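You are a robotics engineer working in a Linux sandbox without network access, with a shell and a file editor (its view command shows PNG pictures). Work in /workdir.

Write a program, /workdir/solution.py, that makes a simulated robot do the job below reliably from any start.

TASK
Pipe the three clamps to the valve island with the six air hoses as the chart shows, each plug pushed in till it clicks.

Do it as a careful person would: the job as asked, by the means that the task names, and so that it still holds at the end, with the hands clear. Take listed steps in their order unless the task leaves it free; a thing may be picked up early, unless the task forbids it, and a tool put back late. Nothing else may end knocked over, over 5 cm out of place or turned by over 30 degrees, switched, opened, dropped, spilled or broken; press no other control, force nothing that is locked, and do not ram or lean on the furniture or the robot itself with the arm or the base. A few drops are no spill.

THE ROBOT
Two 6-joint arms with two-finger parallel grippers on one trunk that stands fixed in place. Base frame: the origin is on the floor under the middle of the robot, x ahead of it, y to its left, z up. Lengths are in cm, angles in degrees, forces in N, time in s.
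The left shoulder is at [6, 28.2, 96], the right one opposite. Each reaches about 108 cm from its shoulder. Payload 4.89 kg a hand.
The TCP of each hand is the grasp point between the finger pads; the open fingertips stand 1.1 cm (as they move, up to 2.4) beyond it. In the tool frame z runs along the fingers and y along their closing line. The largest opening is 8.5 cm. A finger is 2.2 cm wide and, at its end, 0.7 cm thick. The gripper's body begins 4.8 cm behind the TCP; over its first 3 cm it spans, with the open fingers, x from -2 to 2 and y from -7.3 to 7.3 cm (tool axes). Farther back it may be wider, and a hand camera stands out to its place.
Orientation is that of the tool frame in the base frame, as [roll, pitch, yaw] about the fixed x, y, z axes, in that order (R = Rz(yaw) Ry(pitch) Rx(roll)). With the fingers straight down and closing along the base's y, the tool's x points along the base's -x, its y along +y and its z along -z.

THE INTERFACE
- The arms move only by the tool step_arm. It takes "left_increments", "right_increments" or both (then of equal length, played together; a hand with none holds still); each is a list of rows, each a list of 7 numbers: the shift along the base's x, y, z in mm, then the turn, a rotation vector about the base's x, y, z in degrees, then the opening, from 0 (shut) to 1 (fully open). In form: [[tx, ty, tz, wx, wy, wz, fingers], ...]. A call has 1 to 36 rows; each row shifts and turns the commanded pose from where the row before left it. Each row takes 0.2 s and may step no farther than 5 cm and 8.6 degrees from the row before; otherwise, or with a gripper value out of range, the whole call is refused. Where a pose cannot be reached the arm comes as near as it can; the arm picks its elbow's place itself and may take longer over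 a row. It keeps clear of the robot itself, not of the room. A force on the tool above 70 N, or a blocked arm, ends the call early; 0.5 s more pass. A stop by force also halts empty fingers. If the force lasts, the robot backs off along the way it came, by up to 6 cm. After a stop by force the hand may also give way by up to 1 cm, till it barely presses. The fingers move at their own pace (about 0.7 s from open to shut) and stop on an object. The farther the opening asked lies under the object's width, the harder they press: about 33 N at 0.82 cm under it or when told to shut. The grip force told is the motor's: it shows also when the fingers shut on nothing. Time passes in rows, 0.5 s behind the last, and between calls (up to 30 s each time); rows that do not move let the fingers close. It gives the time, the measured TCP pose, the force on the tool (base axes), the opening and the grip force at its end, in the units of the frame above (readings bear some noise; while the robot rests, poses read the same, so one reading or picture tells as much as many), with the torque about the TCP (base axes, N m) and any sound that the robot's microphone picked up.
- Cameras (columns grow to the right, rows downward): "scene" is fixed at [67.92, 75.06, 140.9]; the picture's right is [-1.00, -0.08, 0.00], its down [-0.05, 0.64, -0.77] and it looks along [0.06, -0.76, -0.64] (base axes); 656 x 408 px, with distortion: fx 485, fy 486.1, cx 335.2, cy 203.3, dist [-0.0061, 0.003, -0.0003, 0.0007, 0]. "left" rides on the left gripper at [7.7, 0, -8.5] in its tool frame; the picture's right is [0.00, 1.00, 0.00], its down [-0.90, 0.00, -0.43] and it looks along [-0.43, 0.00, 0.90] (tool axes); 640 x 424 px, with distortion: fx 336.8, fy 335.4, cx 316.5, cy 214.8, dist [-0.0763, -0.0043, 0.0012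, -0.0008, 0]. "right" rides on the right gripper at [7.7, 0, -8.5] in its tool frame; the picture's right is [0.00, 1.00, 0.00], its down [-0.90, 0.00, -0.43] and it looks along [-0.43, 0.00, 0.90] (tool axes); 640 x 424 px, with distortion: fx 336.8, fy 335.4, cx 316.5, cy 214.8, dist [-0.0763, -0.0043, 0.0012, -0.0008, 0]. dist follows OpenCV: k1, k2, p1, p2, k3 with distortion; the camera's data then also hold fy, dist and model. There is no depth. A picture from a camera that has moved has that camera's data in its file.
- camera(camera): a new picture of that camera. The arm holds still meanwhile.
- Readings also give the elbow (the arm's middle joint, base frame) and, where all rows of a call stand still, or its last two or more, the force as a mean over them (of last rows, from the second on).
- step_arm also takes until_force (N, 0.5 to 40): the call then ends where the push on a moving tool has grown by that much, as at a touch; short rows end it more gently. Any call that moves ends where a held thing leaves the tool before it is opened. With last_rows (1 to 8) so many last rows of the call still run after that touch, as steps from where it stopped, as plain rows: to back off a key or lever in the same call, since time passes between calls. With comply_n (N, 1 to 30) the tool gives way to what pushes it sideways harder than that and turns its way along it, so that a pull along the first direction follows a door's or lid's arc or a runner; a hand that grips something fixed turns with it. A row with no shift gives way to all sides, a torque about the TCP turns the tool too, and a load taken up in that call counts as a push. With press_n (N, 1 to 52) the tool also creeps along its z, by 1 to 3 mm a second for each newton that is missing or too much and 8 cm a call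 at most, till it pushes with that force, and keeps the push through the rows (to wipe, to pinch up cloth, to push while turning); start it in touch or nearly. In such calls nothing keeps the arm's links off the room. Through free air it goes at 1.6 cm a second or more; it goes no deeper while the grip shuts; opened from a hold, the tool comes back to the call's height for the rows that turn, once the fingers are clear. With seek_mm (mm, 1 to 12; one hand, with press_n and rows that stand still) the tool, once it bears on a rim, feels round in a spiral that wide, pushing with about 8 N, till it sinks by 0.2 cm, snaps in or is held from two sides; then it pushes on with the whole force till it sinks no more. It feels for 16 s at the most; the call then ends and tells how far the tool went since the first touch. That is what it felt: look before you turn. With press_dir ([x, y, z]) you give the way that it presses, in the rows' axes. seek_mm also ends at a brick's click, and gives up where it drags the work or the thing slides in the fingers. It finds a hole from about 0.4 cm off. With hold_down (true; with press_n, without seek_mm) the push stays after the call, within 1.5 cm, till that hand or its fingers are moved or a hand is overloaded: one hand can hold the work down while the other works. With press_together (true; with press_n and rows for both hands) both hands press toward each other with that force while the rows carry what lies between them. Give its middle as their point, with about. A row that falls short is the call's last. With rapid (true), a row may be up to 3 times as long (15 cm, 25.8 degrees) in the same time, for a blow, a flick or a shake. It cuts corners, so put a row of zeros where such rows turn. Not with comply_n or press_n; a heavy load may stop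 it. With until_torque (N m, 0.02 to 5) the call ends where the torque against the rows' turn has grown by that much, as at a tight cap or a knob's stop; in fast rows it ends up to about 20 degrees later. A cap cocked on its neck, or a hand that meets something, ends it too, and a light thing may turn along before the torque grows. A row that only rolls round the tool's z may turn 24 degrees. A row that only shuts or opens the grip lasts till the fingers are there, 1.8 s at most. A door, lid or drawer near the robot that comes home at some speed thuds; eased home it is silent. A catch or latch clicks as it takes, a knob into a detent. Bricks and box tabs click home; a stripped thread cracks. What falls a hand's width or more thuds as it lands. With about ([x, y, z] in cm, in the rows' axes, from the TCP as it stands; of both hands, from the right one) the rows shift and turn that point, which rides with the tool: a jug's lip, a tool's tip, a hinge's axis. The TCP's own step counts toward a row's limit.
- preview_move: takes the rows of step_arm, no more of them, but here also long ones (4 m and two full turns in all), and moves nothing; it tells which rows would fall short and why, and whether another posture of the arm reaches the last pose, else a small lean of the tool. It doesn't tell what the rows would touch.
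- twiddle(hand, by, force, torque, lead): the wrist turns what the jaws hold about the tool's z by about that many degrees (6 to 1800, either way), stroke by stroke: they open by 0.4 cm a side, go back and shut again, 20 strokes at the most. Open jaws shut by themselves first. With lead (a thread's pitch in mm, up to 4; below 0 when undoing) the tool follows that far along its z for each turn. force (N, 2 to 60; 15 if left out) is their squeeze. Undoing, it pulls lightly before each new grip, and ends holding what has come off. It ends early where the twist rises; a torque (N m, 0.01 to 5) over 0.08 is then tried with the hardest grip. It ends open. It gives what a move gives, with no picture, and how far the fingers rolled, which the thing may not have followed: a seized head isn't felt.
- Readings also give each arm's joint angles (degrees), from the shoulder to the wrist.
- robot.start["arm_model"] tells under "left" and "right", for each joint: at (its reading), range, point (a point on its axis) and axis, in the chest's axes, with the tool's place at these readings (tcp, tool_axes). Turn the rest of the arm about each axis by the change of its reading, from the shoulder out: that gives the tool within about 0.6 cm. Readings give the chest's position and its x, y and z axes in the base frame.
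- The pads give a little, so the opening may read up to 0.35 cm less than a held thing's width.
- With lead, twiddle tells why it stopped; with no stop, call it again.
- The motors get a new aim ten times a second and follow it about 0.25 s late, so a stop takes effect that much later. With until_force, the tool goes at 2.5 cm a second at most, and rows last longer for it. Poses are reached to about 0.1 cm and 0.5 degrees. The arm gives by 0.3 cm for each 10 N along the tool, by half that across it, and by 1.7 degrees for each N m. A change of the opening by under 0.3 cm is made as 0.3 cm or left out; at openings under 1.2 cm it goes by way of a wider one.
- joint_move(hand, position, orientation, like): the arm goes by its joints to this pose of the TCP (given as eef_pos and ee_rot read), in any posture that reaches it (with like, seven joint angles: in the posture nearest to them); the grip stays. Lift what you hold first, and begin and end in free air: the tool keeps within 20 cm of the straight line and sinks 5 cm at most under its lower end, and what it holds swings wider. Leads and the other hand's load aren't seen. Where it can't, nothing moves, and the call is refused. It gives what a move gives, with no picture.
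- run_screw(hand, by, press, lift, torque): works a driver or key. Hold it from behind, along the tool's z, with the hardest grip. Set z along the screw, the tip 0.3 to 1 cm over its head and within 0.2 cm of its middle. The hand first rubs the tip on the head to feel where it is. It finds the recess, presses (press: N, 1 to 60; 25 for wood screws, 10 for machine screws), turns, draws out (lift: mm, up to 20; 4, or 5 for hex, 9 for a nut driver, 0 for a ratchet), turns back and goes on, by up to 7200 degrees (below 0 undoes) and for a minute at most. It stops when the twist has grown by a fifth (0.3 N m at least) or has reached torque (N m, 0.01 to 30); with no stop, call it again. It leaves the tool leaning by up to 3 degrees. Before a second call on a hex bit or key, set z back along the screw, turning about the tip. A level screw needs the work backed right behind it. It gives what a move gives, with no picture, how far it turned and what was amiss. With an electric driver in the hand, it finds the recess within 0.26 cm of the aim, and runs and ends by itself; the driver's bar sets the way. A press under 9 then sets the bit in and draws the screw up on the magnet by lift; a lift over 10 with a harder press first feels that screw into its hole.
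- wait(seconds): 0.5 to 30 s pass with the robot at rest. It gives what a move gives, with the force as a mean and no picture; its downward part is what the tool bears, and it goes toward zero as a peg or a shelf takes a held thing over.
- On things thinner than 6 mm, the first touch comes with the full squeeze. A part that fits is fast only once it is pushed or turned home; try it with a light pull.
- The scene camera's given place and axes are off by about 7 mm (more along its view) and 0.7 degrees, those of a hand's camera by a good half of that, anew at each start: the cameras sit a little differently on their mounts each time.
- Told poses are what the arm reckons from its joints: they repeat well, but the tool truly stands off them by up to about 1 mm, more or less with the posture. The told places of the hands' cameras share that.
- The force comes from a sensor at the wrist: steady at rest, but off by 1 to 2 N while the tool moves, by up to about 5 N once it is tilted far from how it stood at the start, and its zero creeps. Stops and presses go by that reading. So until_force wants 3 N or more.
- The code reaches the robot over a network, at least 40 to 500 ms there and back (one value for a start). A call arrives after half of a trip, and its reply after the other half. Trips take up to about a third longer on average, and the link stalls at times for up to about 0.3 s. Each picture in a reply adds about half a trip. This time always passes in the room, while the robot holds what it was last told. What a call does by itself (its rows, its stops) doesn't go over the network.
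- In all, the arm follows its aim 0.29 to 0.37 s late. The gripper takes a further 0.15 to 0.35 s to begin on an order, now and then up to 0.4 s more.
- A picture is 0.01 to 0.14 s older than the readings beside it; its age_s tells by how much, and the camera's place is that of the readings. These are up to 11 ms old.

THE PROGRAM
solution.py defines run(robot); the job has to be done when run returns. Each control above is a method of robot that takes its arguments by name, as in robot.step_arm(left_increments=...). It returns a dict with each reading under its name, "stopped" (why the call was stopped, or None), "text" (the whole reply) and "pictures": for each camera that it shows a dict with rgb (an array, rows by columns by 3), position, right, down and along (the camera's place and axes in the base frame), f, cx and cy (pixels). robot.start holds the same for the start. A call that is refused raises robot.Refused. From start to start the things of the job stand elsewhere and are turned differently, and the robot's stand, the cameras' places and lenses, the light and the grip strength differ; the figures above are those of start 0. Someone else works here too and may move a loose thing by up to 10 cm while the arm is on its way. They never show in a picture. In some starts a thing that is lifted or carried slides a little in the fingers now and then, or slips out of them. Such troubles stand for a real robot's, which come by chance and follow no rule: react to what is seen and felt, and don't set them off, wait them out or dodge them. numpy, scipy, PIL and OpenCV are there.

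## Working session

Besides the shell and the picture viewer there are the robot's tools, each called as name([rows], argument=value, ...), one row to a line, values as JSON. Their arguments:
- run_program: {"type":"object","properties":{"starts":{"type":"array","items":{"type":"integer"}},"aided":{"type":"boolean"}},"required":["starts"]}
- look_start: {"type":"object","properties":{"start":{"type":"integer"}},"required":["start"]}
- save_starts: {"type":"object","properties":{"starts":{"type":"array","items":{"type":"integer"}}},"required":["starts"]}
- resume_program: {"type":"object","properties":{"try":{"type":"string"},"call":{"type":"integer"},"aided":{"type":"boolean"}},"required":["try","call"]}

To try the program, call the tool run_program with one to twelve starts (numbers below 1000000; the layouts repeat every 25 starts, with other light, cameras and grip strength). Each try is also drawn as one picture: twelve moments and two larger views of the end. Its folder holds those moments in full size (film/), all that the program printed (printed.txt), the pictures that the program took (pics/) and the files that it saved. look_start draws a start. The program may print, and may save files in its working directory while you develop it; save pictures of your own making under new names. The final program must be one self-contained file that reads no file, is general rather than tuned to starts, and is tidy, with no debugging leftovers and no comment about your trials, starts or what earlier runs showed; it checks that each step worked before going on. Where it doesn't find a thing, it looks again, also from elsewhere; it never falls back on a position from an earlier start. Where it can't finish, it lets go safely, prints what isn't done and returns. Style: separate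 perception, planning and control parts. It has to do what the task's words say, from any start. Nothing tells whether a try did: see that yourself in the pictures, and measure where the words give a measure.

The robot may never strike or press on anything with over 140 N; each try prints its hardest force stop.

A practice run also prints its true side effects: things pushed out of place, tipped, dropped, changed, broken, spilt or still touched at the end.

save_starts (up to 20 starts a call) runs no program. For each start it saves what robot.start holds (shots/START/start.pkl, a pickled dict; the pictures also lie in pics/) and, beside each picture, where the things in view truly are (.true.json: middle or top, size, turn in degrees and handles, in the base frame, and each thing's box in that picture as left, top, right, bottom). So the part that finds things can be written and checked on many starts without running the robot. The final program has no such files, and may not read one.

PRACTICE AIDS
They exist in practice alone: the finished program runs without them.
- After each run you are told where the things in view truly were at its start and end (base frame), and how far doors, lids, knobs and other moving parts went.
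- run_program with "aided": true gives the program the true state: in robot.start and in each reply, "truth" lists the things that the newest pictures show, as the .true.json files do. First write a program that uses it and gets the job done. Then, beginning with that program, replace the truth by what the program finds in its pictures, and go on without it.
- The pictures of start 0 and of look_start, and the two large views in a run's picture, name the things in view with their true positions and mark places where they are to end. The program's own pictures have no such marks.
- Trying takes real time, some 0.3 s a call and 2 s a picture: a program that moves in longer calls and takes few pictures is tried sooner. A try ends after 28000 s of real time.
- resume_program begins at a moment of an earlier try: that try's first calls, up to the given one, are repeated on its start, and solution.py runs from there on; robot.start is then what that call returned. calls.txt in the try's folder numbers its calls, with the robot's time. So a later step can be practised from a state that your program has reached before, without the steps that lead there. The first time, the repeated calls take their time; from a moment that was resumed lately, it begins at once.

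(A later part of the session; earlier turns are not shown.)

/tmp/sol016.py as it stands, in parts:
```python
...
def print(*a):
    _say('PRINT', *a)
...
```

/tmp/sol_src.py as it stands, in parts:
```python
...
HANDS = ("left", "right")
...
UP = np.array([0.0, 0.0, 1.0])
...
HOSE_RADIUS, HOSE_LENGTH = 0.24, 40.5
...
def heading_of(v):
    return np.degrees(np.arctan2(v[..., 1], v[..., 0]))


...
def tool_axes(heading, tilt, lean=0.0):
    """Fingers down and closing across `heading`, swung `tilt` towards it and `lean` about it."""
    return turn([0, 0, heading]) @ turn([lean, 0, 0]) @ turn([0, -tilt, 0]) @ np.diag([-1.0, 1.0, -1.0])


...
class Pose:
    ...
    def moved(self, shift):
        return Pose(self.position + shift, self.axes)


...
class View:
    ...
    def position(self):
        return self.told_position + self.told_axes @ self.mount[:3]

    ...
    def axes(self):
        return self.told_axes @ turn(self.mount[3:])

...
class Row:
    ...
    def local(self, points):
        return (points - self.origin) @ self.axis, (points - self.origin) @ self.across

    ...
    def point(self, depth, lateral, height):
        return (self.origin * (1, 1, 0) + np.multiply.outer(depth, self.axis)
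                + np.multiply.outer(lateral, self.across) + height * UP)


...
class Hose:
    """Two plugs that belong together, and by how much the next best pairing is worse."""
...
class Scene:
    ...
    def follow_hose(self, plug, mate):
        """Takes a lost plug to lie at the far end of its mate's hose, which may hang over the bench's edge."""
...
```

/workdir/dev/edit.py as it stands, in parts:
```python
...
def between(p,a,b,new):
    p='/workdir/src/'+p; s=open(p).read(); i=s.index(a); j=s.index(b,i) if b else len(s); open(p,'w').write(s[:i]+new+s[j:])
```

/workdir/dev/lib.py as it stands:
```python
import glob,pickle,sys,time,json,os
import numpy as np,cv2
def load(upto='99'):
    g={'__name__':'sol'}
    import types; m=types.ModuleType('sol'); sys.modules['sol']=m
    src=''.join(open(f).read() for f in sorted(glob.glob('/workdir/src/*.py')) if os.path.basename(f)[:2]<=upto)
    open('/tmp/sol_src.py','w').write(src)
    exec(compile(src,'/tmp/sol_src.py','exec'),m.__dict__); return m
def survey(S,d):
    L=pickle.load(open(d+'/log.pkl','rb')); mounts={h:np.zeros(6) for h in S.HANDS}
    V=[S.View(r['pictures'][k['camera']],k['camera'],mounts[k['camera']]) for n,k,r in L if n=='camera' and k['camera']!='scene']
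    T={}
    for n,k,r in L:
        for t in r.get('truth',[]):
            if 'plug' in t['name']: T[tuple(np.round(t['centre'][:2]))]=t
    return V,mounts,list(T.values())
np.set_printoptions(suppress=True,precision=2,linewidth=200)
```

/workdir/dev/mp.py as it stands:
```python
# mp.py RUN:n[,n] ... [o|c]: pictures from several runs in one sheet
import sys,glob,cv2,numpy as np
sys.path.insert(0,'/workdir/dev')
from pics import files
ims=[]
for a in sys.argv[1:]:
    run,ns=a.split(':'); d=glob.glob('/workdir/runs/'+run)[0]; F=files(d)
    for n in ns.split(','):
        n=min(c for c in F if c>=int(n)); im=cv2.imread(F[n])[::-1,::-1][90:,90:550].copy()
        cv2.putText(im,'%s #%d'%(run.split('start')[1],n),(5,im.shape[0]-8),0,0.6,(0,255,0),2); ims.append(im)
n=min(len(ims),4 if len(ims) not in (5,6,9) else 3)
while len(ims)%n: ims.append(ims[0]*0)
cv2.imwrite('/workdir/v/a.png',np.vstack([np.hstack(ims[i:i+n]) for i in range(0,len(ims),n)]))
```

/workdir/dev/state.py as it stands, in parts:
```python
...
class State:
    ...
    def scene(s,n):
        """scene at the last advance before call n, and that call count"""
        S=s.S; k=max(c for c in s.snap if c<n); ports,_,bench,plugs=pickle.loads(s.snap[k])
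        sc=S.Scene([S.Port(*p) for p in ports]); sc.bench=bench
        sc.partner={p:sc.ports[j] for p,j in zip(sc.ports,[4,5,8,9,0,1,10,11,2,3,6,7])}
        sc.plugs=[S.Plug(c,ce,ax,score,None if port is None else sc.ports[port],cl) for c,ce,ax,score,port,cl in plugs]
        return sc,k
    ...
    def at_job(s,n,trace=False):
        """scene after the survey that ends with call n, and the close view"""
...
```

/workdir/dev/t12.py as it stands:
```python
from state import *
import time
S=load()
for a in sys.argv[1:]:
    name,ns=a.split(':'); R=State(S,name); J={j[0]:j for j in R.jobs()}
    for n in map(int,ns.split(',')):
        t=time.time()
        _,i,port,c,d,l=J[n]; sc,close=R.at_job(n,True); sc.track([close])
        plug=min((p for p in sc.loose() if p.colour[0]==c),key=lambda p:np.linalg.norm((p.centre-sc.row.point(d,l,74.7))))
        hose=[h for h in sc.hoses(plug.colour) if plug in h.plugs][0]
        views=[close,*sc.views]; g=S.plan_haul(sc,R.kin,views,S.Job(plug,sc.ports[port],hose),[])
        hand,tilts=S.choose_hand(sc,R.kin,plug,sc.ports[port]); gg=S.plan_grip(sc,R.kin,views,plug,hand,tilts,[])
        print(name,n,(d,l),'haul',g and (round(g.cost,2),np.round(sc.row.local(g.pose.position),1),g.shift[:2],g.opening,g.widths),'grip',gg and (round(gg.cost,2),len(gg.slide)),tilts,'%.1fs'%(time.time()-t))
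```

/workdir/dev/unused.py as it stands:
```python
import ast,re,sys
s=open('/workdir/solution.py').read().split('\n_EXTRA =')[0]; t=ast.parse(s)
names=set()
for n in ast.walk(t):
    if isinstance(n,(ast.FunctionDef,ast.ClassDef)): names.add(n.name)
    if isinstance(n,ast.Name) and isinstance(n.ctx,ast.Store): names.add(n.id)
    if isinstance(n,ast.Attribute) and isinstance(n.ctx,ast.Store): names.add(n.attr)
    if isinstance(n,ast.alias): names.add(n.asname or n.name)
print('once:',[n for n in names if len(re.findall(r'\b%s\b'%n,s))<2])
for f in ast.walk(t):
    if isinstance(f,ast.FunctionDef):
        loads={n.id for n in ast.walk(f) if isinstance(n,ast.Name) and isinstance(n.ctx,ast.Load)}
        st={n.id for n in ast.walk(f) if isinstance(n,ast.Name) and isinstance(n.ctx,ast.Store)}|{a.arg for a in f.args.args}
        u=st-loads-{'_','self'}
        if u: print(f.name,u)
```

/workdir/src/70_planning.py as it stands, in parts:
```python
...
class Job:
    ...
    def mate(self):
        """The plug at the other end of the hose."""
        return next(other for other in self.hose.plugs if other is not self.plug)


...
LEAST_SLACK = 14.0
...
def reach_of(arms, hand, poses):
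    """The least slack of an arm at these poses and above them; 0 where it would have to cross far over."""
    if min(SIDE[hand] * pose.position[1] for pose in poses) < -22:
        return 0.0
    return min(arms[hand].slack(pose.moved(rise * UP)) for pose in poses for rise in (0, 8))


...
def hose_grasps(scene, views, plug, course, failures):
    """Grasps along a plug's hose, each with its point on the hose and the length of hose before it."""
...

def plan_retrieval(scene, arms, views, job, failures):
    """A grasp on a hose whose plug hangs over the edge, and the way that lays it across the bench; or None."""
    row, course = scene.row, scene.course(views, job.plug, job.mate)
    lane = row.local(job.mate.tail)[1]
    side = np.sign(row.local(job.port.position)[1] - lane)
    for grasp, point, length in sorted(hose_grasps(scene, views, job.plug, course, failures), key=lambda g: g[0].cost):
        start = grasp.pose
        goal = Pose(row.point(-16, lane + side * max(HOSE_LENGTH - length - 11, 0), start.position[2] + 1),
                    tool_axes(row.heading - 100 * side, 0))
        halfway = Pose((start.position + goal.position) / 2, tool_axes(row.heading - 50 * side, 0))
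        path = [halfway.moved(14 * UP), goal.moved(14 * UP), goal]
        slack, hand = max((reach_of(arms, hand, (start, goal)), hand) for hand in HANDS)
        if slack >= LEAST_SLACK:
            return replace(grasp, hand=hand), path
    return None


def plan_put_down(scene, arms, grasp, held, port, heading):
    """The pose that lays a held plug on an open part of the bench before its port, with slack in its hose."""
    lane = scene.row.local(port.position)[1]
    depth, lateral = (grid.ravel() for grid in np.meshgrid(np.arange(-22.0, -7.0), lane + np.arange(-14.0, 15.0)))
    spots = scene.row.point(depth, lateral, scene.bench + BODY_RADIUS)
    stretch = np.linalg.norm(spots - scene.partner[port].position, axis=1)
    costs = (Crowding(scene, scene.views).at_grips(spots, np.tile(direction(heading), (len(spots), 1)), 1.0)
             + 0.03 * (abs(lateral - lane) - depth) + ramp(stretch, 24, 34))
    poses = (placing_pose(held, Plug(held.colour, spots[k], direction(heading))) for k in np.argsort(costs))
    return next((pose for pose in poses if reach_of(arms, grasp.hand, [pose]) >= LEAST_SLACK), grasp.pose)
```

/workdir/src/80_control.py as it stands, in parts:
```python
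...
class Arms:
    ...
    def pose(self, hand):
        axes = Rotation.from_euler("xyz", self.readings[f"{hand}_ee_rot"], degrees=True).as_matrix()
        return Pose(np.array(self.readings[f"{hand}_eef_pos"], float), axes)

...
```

```bash
cd /workdir/dev && cat > t20.py <<'E'
from state import *
import time
S=load()
R=State(S,'028_start132')
for n in (172,305):
    R.V={}; sc,close=R.at_job(n,True); p=sc.plugs[11]; m=sc.plugs[9]
    t=time.time(); sc.follow_hose(p,m); print(n,np.round(sc.row.local(p.centre),1),'%.1fs'%(time.time()-t))
    job=S.Job(p,sc.partner[m.port],S.Hose((p,m),9))
    course=sc.course(sc.views,p,m)
    print(np.round(np.column_stack([*sc.row.local(course),course[:,2]])[::5],1).tolist())
    for g,pt,l in S.hose_grasps(sc,sc.views,p,course,[]): print('  ',round(g.cost,2),np.round(sc.row.local(pt),1),round(pt[2],1),l)
    r=S.plan_retrieval(sc,R.kin,sc.views,job,[])
    print(r and (r[0].hand,np.round(sc.row.local(r[0].pose.position),1),[ (np.round(sc.row.local(q.position),1),round(q.position[2],1),round(S.heading_of(q.axes[:,1])-90)) for q in r[1]]), sc.row.local(m.tail), sc.row.local(job.port.position))
E
python3 t20.py; python3 t12.py 028_start132:151; cd ..; python3 dev/mp.py 028_start132:162,163,165,166
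```

```text
172 [-43.1   3.5] 3.3s
[[-41.1, 4.0, 74.2], [-38.7, 4.7, 74.2], [-36.3, 5.4, 74.2], [-33.9, 6.2, 74.4], [-31.7, 7.2, 75.8], [-29.6, 8.2, 76.6], [-27.8, 9.6, 77.2], [-25.8, 10.7, 77.4], [-23.6, 11.5, 77.4], [-21.3, 11.9, 77.2], [-18.9, 11.7, 77.0], [-16.5, 11.2, 76.8], [-14.3, 11.2, 77.0], [-12.0, 11.2, 77.0], [-9.8, 11.3, 77.2], [-7.7, 11.3, 77.6], [-5.6, 11.5, 77.8], [-3.5, 11.5, 78.0]]
   1.52 [-30.4   7.8] 76.2 11.5
   1.12 [-29.6   8.2] 76.6 12.5
   0.82 [-28.8   8.7] 76.8 13.5
   1.26 [-28.1   9.3] 77.0 14.5
   0.87 [-27.4   9.8] 77.4 15.5
   0.81 [-26.6  10.3] 77.4 16.5
   0.78 [-25.8  10.7] 77.4 17.5
   0.75 [-25.  11.] 77.4 18.5
   0.9 [-24.1  11.3] 77.6 19.5
   0.96 [-23.2  11.6] 77.4 20.5
   0.95 [-22.2  11.7] 77.4 21.5
   1.07 [-21.3  11.8] 77.2 22.5
   2.82 [-20.3  11.9] 77.0 23.5
   2.79 [-19.4  11.8] 77.0 24.5
   1.42 [-18.4  11.6] 76.8 25.5
   1.22 [-17.5  11.2] 76.8 26.5
   1.22 [-16.5  11.1] 76.8 27.5
('right', array([-25.,  11.]), [(array([-20.5,   5.8]), np.float64(93.0), 50), (array([-16. ,   0.5]), np.float64(93.5), -260), (array([-16. ,   0.5]), np.float64(79.5), -260)]) (np.float64(-3.488503522555622), np.float64(11.493020900121856)) (np.float64(0.012040697208583776), np.float64(-16.119203749894137))
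305 [-43.2   3.6] 3.3s
[[-41.1, 4.1, 74.2], [-38.7, 4.8, 74.2], [-36.3, 5.4, 74.2], [-33.9, 6.1, 74.4], [-31.7, 7.2, 75.6], [-29.6, 8.3, 76.2], [-27.7, 9.6, 76.8], [-25.7, 10.8, 77.0], [-23.5, 11.6, 77.0], [-21.1, 11.8, 76.8], [-18.6, 11.6, 76.4], [-16.2, 11.1, 76.2], [-14.1, 11.2, 76.6], [-11.8, 11.2, 76.8], [-9.6, 11.2, 77.0], [-7.6, 11.3, 77.4], [-5.6, 11.5, 77.8], [-3.5, 11.5, 78.0]]
   0.74 [-30.4   7.8] 76.0 11.5
   1.18 [-29.6   8.3] 76.2 12.5
   0.84 [-28.8   8.8] 76.4 13.5
   1.04 [-28.1   9.3] 76.6 14.5
   0.77 [-27.3   9.8] 77.0 15.5
   0.73 [-26.6  10.4] 77.0 16.5
   0.71 [-25.8  10.8] 77.0 17.5
   0.75 [-24.9  11.2] 77.0 18.5
   0.86 [-24.   11.4] 77.0 19.5
   0.9 [-23.   11.7] 76.8 20.5
   0.94 [-22.1  11.8] 76.8 21.5
   1.79 [-21.1  11.9] 76.8 22.5
   3.24 [-20.1  11.8] 76.6 23.5
   3.51 [-19.1  11.7] 76.4 24.5
   2.63 [-18.1  11.5] 76.2 25.5
   3.71 [-17.2  11.2] 76.2 26.5
   5.55 [-16.2  11.1] 76.2 27.5
('right', array([-25.8,  10.8]), [(array([-20.9,   5.2]), np.float64(92.6), 50), (array([-16. ,  -0.5]), np.float64(93.1), -260), (array([-16. ,  -0.5]), np.float64(79.1), -260)]) (np.float64(-3.488503522555622), np.float64(11.493020900121856)) (np.float64(0.012040697208583776), np.float64(-16.119203749894137))
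028_start132 151 (-14.1, -1.1) haul (np.float64(0.93), array([-18.6,   7.5]), array([-4.95,  4.95]), 1.3, (0.15, 0.63)) grip (np.float64(3.17), 2) [15.0, 0.0, 25.0] 1.8s
```

View /workdir/v/a.png

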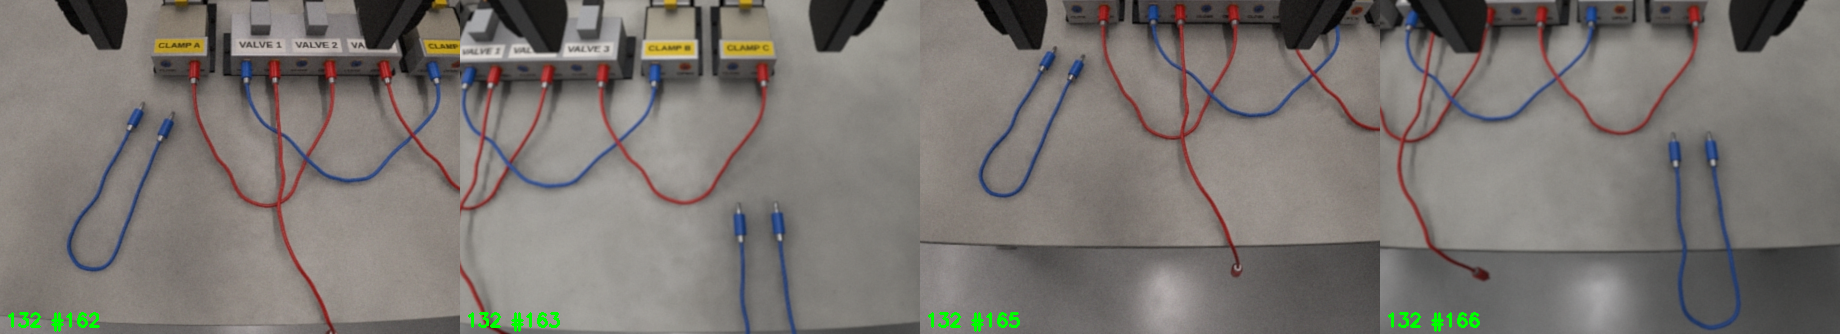

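resume_program(try="028_start132", call=160)

```text
start 132: the program ran to its end; ended at 668 s after 83 calls; force stops 0; side effects: none; picture: runs/029_start132/film.png
truly, at the start (base frame, cm): blue air hose middle [64.3, 43.7, 74.3]; blue hose plug middle [76.7, 41.8, 74.7], turned -110.0 degrees; blue hose plug middle [75.1, 37.3, 74.7], turned -110.0 degrees; red air hose middle [62.1, 25.9, 74.3]; red hose plug middle [74.3, 29.1, 74.7], turned -87.0 degrees; red hose plug middle [74.6, 24.3, 74.7], turned -87.0 degrees; red air hose middle [58.6, 14.1, 74.3]; red hose plug middle [71.1, 15.6, 74.7], turned -94.0 degrees; red hose plug middle [70.8, 10.9, 74.7], turned -94.0 degrees; blue air hose middle [66.7, 4.0, 74.3]; blue hose plug middle [78.3, 8.8, 74.7], turned -79.0 degrees; blue hose plug middle [79.3, 4.0, 74.7], turned -79.0 degrees; red air hose middle [61.7, -4.7, 74.3]; red hose plug middle [74.2, -3.5, 74.7], turned -96.0 degrees; red hose plug middle [73.7, -8.3, 74.7], turned -96.0 degrees; blue air hose middle [50.2, -15.2, 74.1]
truly, at the end (base frame, cm): blue air hose middle [69.2, 25.0, 75.4]; blue hose plug middle [76.6, 39.5, 74.8], turned -40.0 degrees; blue hose plug middle [82.6, 18.0, 78.0], turned -90.0 degrees; red air hose middle [71.2, 23.8, 75.9]; red hose plug middle [82.5, 33.4, 78.0], turned -90.0 degrees; red hose plug middle [82.6, 14.0, 78.0], turned -90.0 degrees; red air hose middle [72.7, 7.7, 76.5]; red hose plug middle [82.5, 22.0, 78.0], turned -89.0 degrees; red hose plug middle [82.5, -5.6, 78.0], turned -90.0 degrees; blue air hose middle [72.6, 12.3, 76.1]; blue hose plug middle [82.6, 26.0, 78.0], turned -90.0 degrees; blue hose plug middle [82.5, -1.4, 78.0], turned -90.0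 degrees; red air hose middle [71.7, -5.2, 76.0]; red hose plug middle [82.6, 6.0, 78.0], turned -90.0 degrees; red hose plug middle [82.5, -16.6, 78.0], turned -90.0 degrees; blue air hose middle [50.2, -15.2, 74.1]
PRINT Not finished (too many attempts): counted from the left, these p | real 511 cpu 40 calls 83
```

```bash
cd /workdir && python3 dev/brief.py -a '029_*'; sed -n 1,45p runs/029_start132/log.txt | cut -c1-200
```

```text
  #1 t430(8) lr n9     
  #2 cam left
  #3 cam right
  #4 t434(3) lr n3     
  #5 cam left
  #6 cam right
  #7 t440(5) lr n5     
  #8 cam left
  #9 cam right
  #10 t447(5) lr n4     
  #11 cam left
  #12 cam right
SURVEY 0b(-9,27,h-19,0.96) 1b(-21,-23,h1,0.97) 4b(-7,32,h-19,0.94) 5b(-21,-28,h1,0.99) 11r(-14,-1,h-63,0.00) || 0-4 v12 m24 1-5 v12 m24 9-11 v0 m99
NOTE FOLLOW(-43,4)
JOB 11 RETRIEVE 9
NOTE AT(-26,11)TO(-16,-1)
  #13 t458(10) lr n6     
  take [57.82 21.28 78.46]
NOTE r0 o1.8 z4.49
  #14 t461(4) r n8  [57.79 21.38 80.84] [-179.6    0.4 -155.8] F[0.2, -1.0, 0.9] o1.84/0   
  #15 t464(3) r n9 {'until_force': 4} [57.82 21.29 78.27] [-180.    -0.1 -156.2] F[0.3, 0.3, 0.2] o1.84/0   
  #16 t466(4) r n1  [57.82 21.29 78.26] [-180.    -0.1 -156.2] F[0.0, 0.2, 0.1] o0.32/39   
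  #17 t473(18) r n36 {'until_force': 6.0} [62.46 16.2  91.47] [ 180.    -0.1 -131.9] F[3.8, 0.4, -2.4] o0.32/39  stopped in row 17 (right hand): the force on the tool changed by as much as was asked; 
  #18 t480(17) r n30 {'until_force': 4} [62.26 16.17 76.85] [ 180.    -0.1 -131.4] F[0.4, 0.1, 2.1] o0.32/39   
  #19 t482(4) r n1  [62.25 16.17 76.85] [ 180.    -0.1 -131.4] F[0.3, 0.0, 2.2] o1.51/0   
  #20 t488(16) r n27 {'until_force': 4.5} [62.3  16.21 90.03] [ 180.    -0.1 -131.4] F[-0.4, 0.6, 0.0] o1.51/0   
  #21 t491(7) lr n7     
  #22 cam left
  #23 cam right
  #24 t495(2) lr n3     
  #25 cam left
  #26 cam right
  #27 t500(3) lr n5     
  #28 cam left
  #29 cam right
  #30 t505(4) lr n4     
  #31 cam left
  #32 cam right
SURVEY 0b(-9,27,h-19,0.96) 1b(-21,-23,h1,0.94) 4b(-7,32,h-20,0.95) 5b(-21,-28,h1,0.99) 11r(-43,4,h-168,0.00) || 0-4 v12 m33 1-5 v12 m33 9-11 v0 m99
NOTE FOLLOW(-43,9)
JOB 11 RETRIEVE 9
NOTE AT(-31,8)TO(-16,-7)
  #33 t514(8) lr n6     
  take [52.82 18.26 77.26]
NOTE r0 o1.8 z3.29Traceback (most recent call last):
  File "/workdir/dev/brief.py", line 26, in <module>
    elif w[0]=='JOB': flush(); cur=n+' '+' '.join(w[1:4])
                      ~~~~~^^
  File "/workdir/dev/brief.py", line 9, in flush
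    if cur.split()[1]=='seats' and not ALL:
       ~~~~~~~~~~~^^^
IndexError: list index out of range
```

View /workdir/runs/029_start132/film.png

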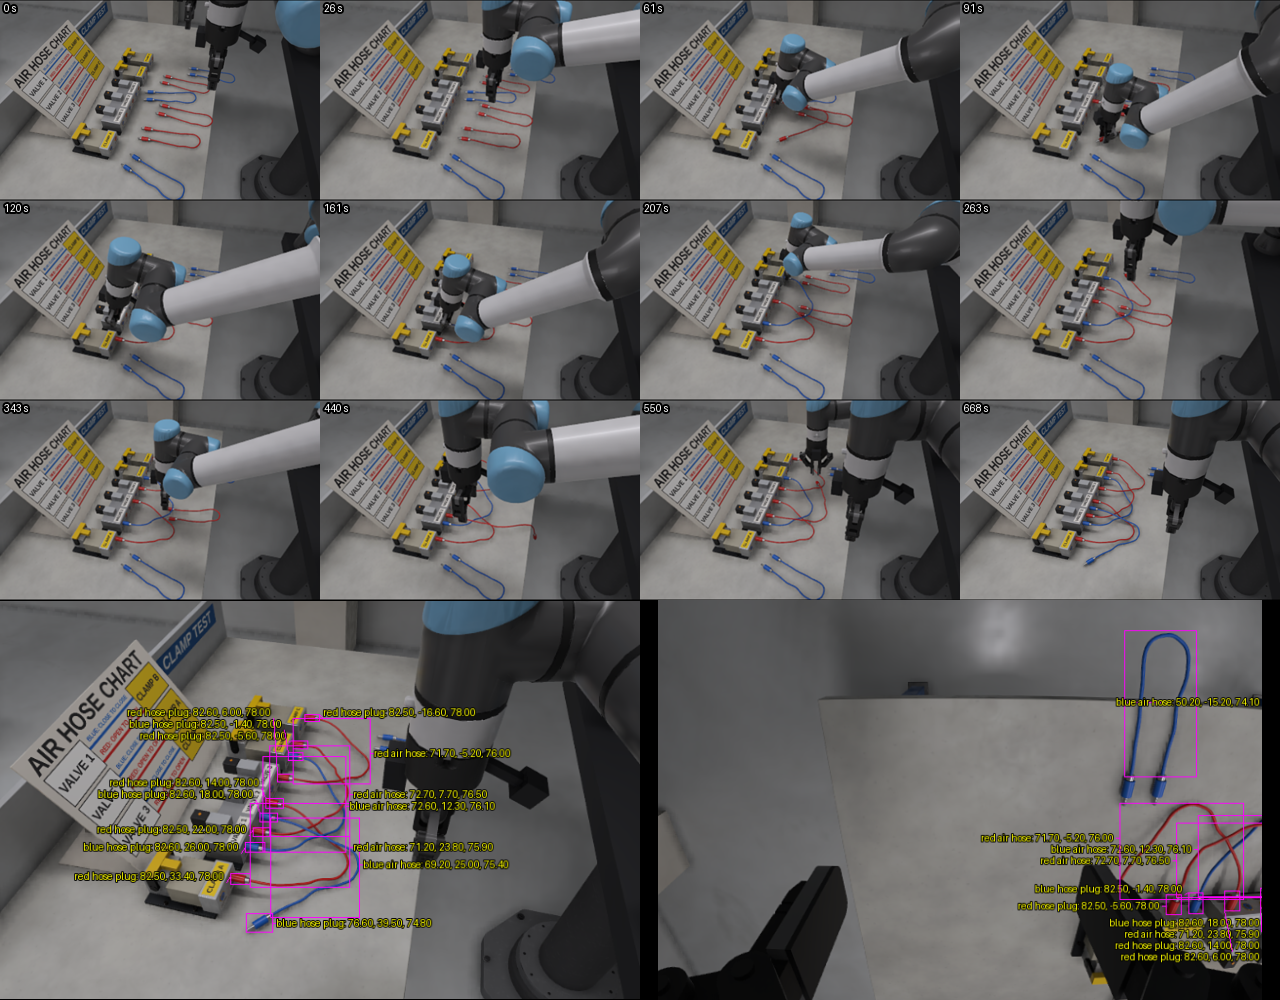

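```bash
cd /workdir && sed -n 45,90p runs/029_start132/log.txt | cut -c1-200; python3 dev/mp.py 029_start132:22,25,42,43
```

```text
NOTE r0 o1.8 z3.29
  #34 t517(3) r n8  [52.8  18.17 79.66] [-180.    -0.2 -155.2] F[0.5, 0.0, 0.5] o1.84/0   
  #35 t520(3) r n9 {'until_force': 4} [52.85 18.24 77.07] [-180.    -0.2 -155.2] F[-0.1, -0.1, 0.0] o1.84/0   
  #36 t522(4) r n1  [52.84 18.24 77.09] [ 180.     0.3 -155.2] F[0.5, 0.0, 1.1] o0.36/39   
  #37 t536(34) r n36 {'until_force': 6.0} [67.63  4.17 85.87] [180.   -0.1 -80. ] F[-0.7, -0.4, 1.4] o0.36/39   
  #38 t540(10) r n8 {'until_force': 6.0} [67.58  4.16 78.45] [180.   -0.1 -80. ] F[0.3, 0.5, 0.8] o0.36/39   
  #39 t542(6) r n4 {'until_force': 4} [67.62  4.11 76.8 ] [180.   -0.1 -80. ] F[-0.1, 0.2, 0.9] o0.36/39   
  #40 t544(5) r n1  [67.63  4.1  76.79] [180.   -0.1 -80. ] F[0.1, 0.1, 0.9] o1.45/0   
  #41 t550(12) r n27 {'until_force': 4.5} [67.63  4.16 90.05] [180.   -0.1 -80. ] F[0.0, -0.2, 0.5] o1.45/0   
  #42 t554(5) lr n13     
  #43 cam left
  #44 cam right
  #45 t558(3) lr n3     
  #46 cam left
  #47 cam right
  #48 t564(6) lr n5     
  #49 cam left
  #50 cam right
  #51 t569(4) lr n4     
  #52 cam left
  #53 cam right
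SURVEY 0b(-9,27,h-20,0.97) 1b(-21,-23,h1,0.93) 4b(-7,31,h-20,0.93) 5b(-21,-28,h1,1.00) 11r(-43,9,h160,0.00) || 0-4 v12 m35 1-5 v11 m35 9-11 v0 m99
NOTE FOLLOW(-15,-13)
JOB 11 r(-15.4,-12.9,h-53) 9 [83.6  -5.59 77.99]
  #54 t579(8) lr n7     
  #55 cam right
  inspect r(68.12 -4.42 74.72 h-62 p-0.0 s0.78)
NOTE raised 0.3
NOTE c0.03
  take [67.86 -3.29 77.01]
NOTE r15 o2.7 z3.03
  #56 t583(3) r n8  [67.56 -2.77 79.36] [179.6  14.9 117.6] F[0.5, -0.8, 0.6] o2.72/0   
  #57 t585(4) r n9 {'until_force': 4} [67.82 -3.37 76.98] [-179.9   15.1  117.7] F[0.8, -0.8, 0.9] o2.72/0   
  #58 t587(3) r n1  [67.82 -3.37 76.99] [-179.9   15.1  117.7] F[0.7, -0.6, 0.9] o1.48/39   
  #59 t597(32) r n15 {'until_force': 6.0} [77.3  -5.56 79.59] [180.   33.5 179.8] F[0.9, 0.3, 0.6] o1.48/39   
  #60 cam right
NOTE held p1 s0.75 0.38,0.08,0.10
  ring [0.   0.01 0.02]
NOTE room0.94
  #61 t599(5) r n3  [78.53 -5.65 79.57] [-179.9   32.9 -179.6] F[2.1, 0.1, 0.2] o1.48/39   
  #62 t604(14) r n17 {'until_force': 12.0} [79.77 -5.6  79.62] [-179.9   32.5 -179.8] F[-2.9, 0.7, 0.7] o1.48/39   
  #63 t608(13) r n17 {'until_force': 30.0} [80.87 -5.61 79.59] [-179.9   32.4 -179.8] F[-12.8, 0.4, 2.8] o1.48/39 snap  
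  #64 t609(2) r n2  [80.87 -5.6  79.59] [-179.9   32.5 -179.9] F[-6.2, 0.7, 1.4] o1.48/38   
  #65 t611(4) r n1  [80.86 -5.6  79.58] [-179.9   32.7 -179.9] F[1.5, 0.0, 0.6] o2.57/0   
  #66 t616(7) r n21 {'until_force': 4.5} [81.01 -5.68 90.03] [-179.9   32.6 -179.9] F[1.3, -0.1, -0.1] o2.57/0   
  #67 t620(4) lr n6     
```

View /workdir/v/a.png

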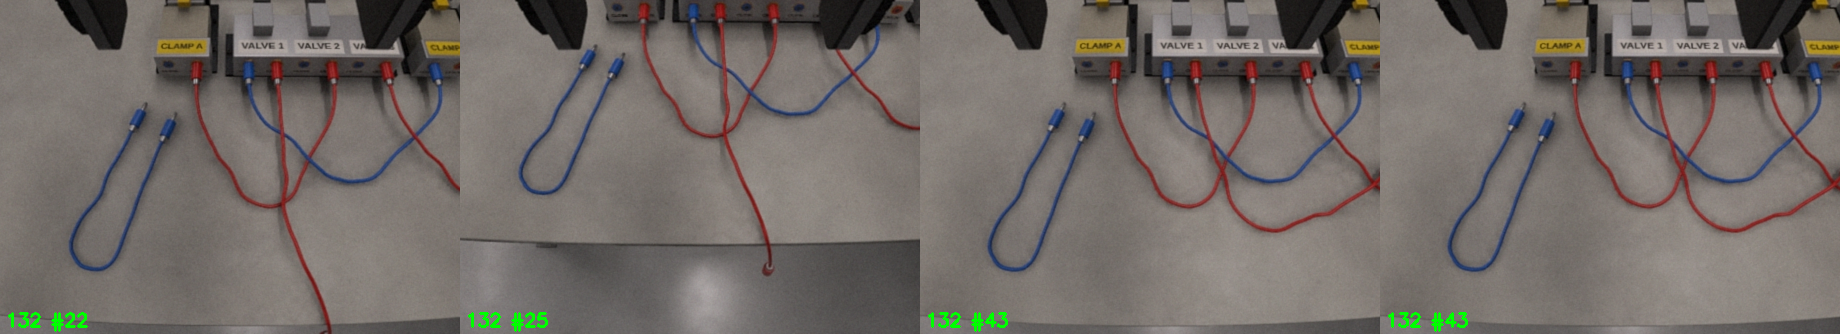

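```bash
cd /workdir/dev && python3 - <<'E'
from edit import *
between('70_planning.py','def plan_retrieval(','def plan_put_down(','''def plan_retrieval(scene, arms, views, job, failures):
    """A grasp on a hose whose plug hangs over the edge, and the way that lays it across the bench; or None."""
    row, lane = scene.row, scene.row.local(job.mate.tail)[1]
    side = np.sign(row.local(job.port.position)[1] - lane)
    options = hose_grasps(scene, views, job.plug, scene.course(views, job.plug, job.mate), failures)
    for grasp, _, length in sorted(options, key=lambda option: option[0].cost + 0.1 * option[2]):
        start, leash = grasp.pose, HOSE_LENGTH - length
        goal = Pose(row.point(-16, lane + side * max(leash - 11, 0), start.position[2] + 1),
                    tool_axes(row.heading - 100 * side, 0))
        halfway = Pose((start.position + goal.position) / 2, tool_axes(row.heading - 50 * side, 0))
        lift = np.clip(leash - 15, 3, 14) * UP
        slack, hand = max((reach_of(arms, hand, (start, goal)), hand) for hand in HANDS)
        if slack >= LEAST_SLACK:
            return replace(grasp, hand=hand), [halfway.moved(lift), goal.moved(lift), goal]
    return None


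''')
E
python3 t20.py | grep "^('" ; rm -f extra2.py; cd ..; dev/build.sh; awk 'length>120' src/*.py; python3 dev/unused.py; cat dev/t16.py
```

```text
('right', array([-28.8,   8.7]), [(array([-22.4,   2.1]), np.float64(90.4), 50), (array([-16. ,  -4.5]), np.float64(90.9), -260), (array([-16. ,  -4.5]), np.float64(78.9), -260)]) (np.float64(-3.488503522555622), np.float64(11.493020900121856)) (np.float64(0.012040697208583776), np.float64(-16.119203749894137))
('right', array([-30.4,   7.8]), [(array([-23.2,   0.7]), np.float64(91.6), 50), (array([-16. ,  -6.5]), np.float64(92.1), -260), (array([-16. ,  -6.5]), np.float64(78.1), -260)]) (np.float64(-3.488503522555622), np.float64(11.493020900121856)) (np.float64(0.012040697208583776), np.float64(-16.119203749894137))
2192 solution.py
once: ['run']
# compare the new detection with the logged one, and test follow_hose on every half-fitted hose
from state import *
from multiprocessing import Pool
S=load()
def one(name):
    R=State(S,name); out=[]; errs=[]
    for n,i,port,c,d,l in R.jobs():
        R.V={}; sc,close=R.at_job(n,True); p=sc.plugs[i] if i<len(sc.plugs) else None
        best=min((q for q in sc.loose() if q.colour[0]==c),key=lambda q:np.linalg.norm((q.centre-sc.row.point(d,l,74.7))[:2]))
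        e=np.linalg.norm((best.centre-sc.row.point(d,l,74.7))[:2])
        if e>0.8 or best.score<0.66: out.append('#%d (%.1f,%.1f)->(%.1f,%.1f,h%.0f,%.2f)'%(n,d,l,*sc.row.local(best.centre),best.heading,best.score))
        m=[q for q in sc.plugs if q.port is sc.partner[sc.ports[port]]]
        if m:
            was=best.centre.copy(); sc.follow_hose(best,m[0]); errs.append(np.linalg.norm((best.centre-was)[:2]))
    return name,out,np.round(errs,0).astype(int)
with Pool(2) as P:
    for r in P.imap(one,[d.split('/')[-1] for a in sys.argv[1:] for d in sorted(glob.glob('/workdir/runs/'+a))]): print(*r)
```

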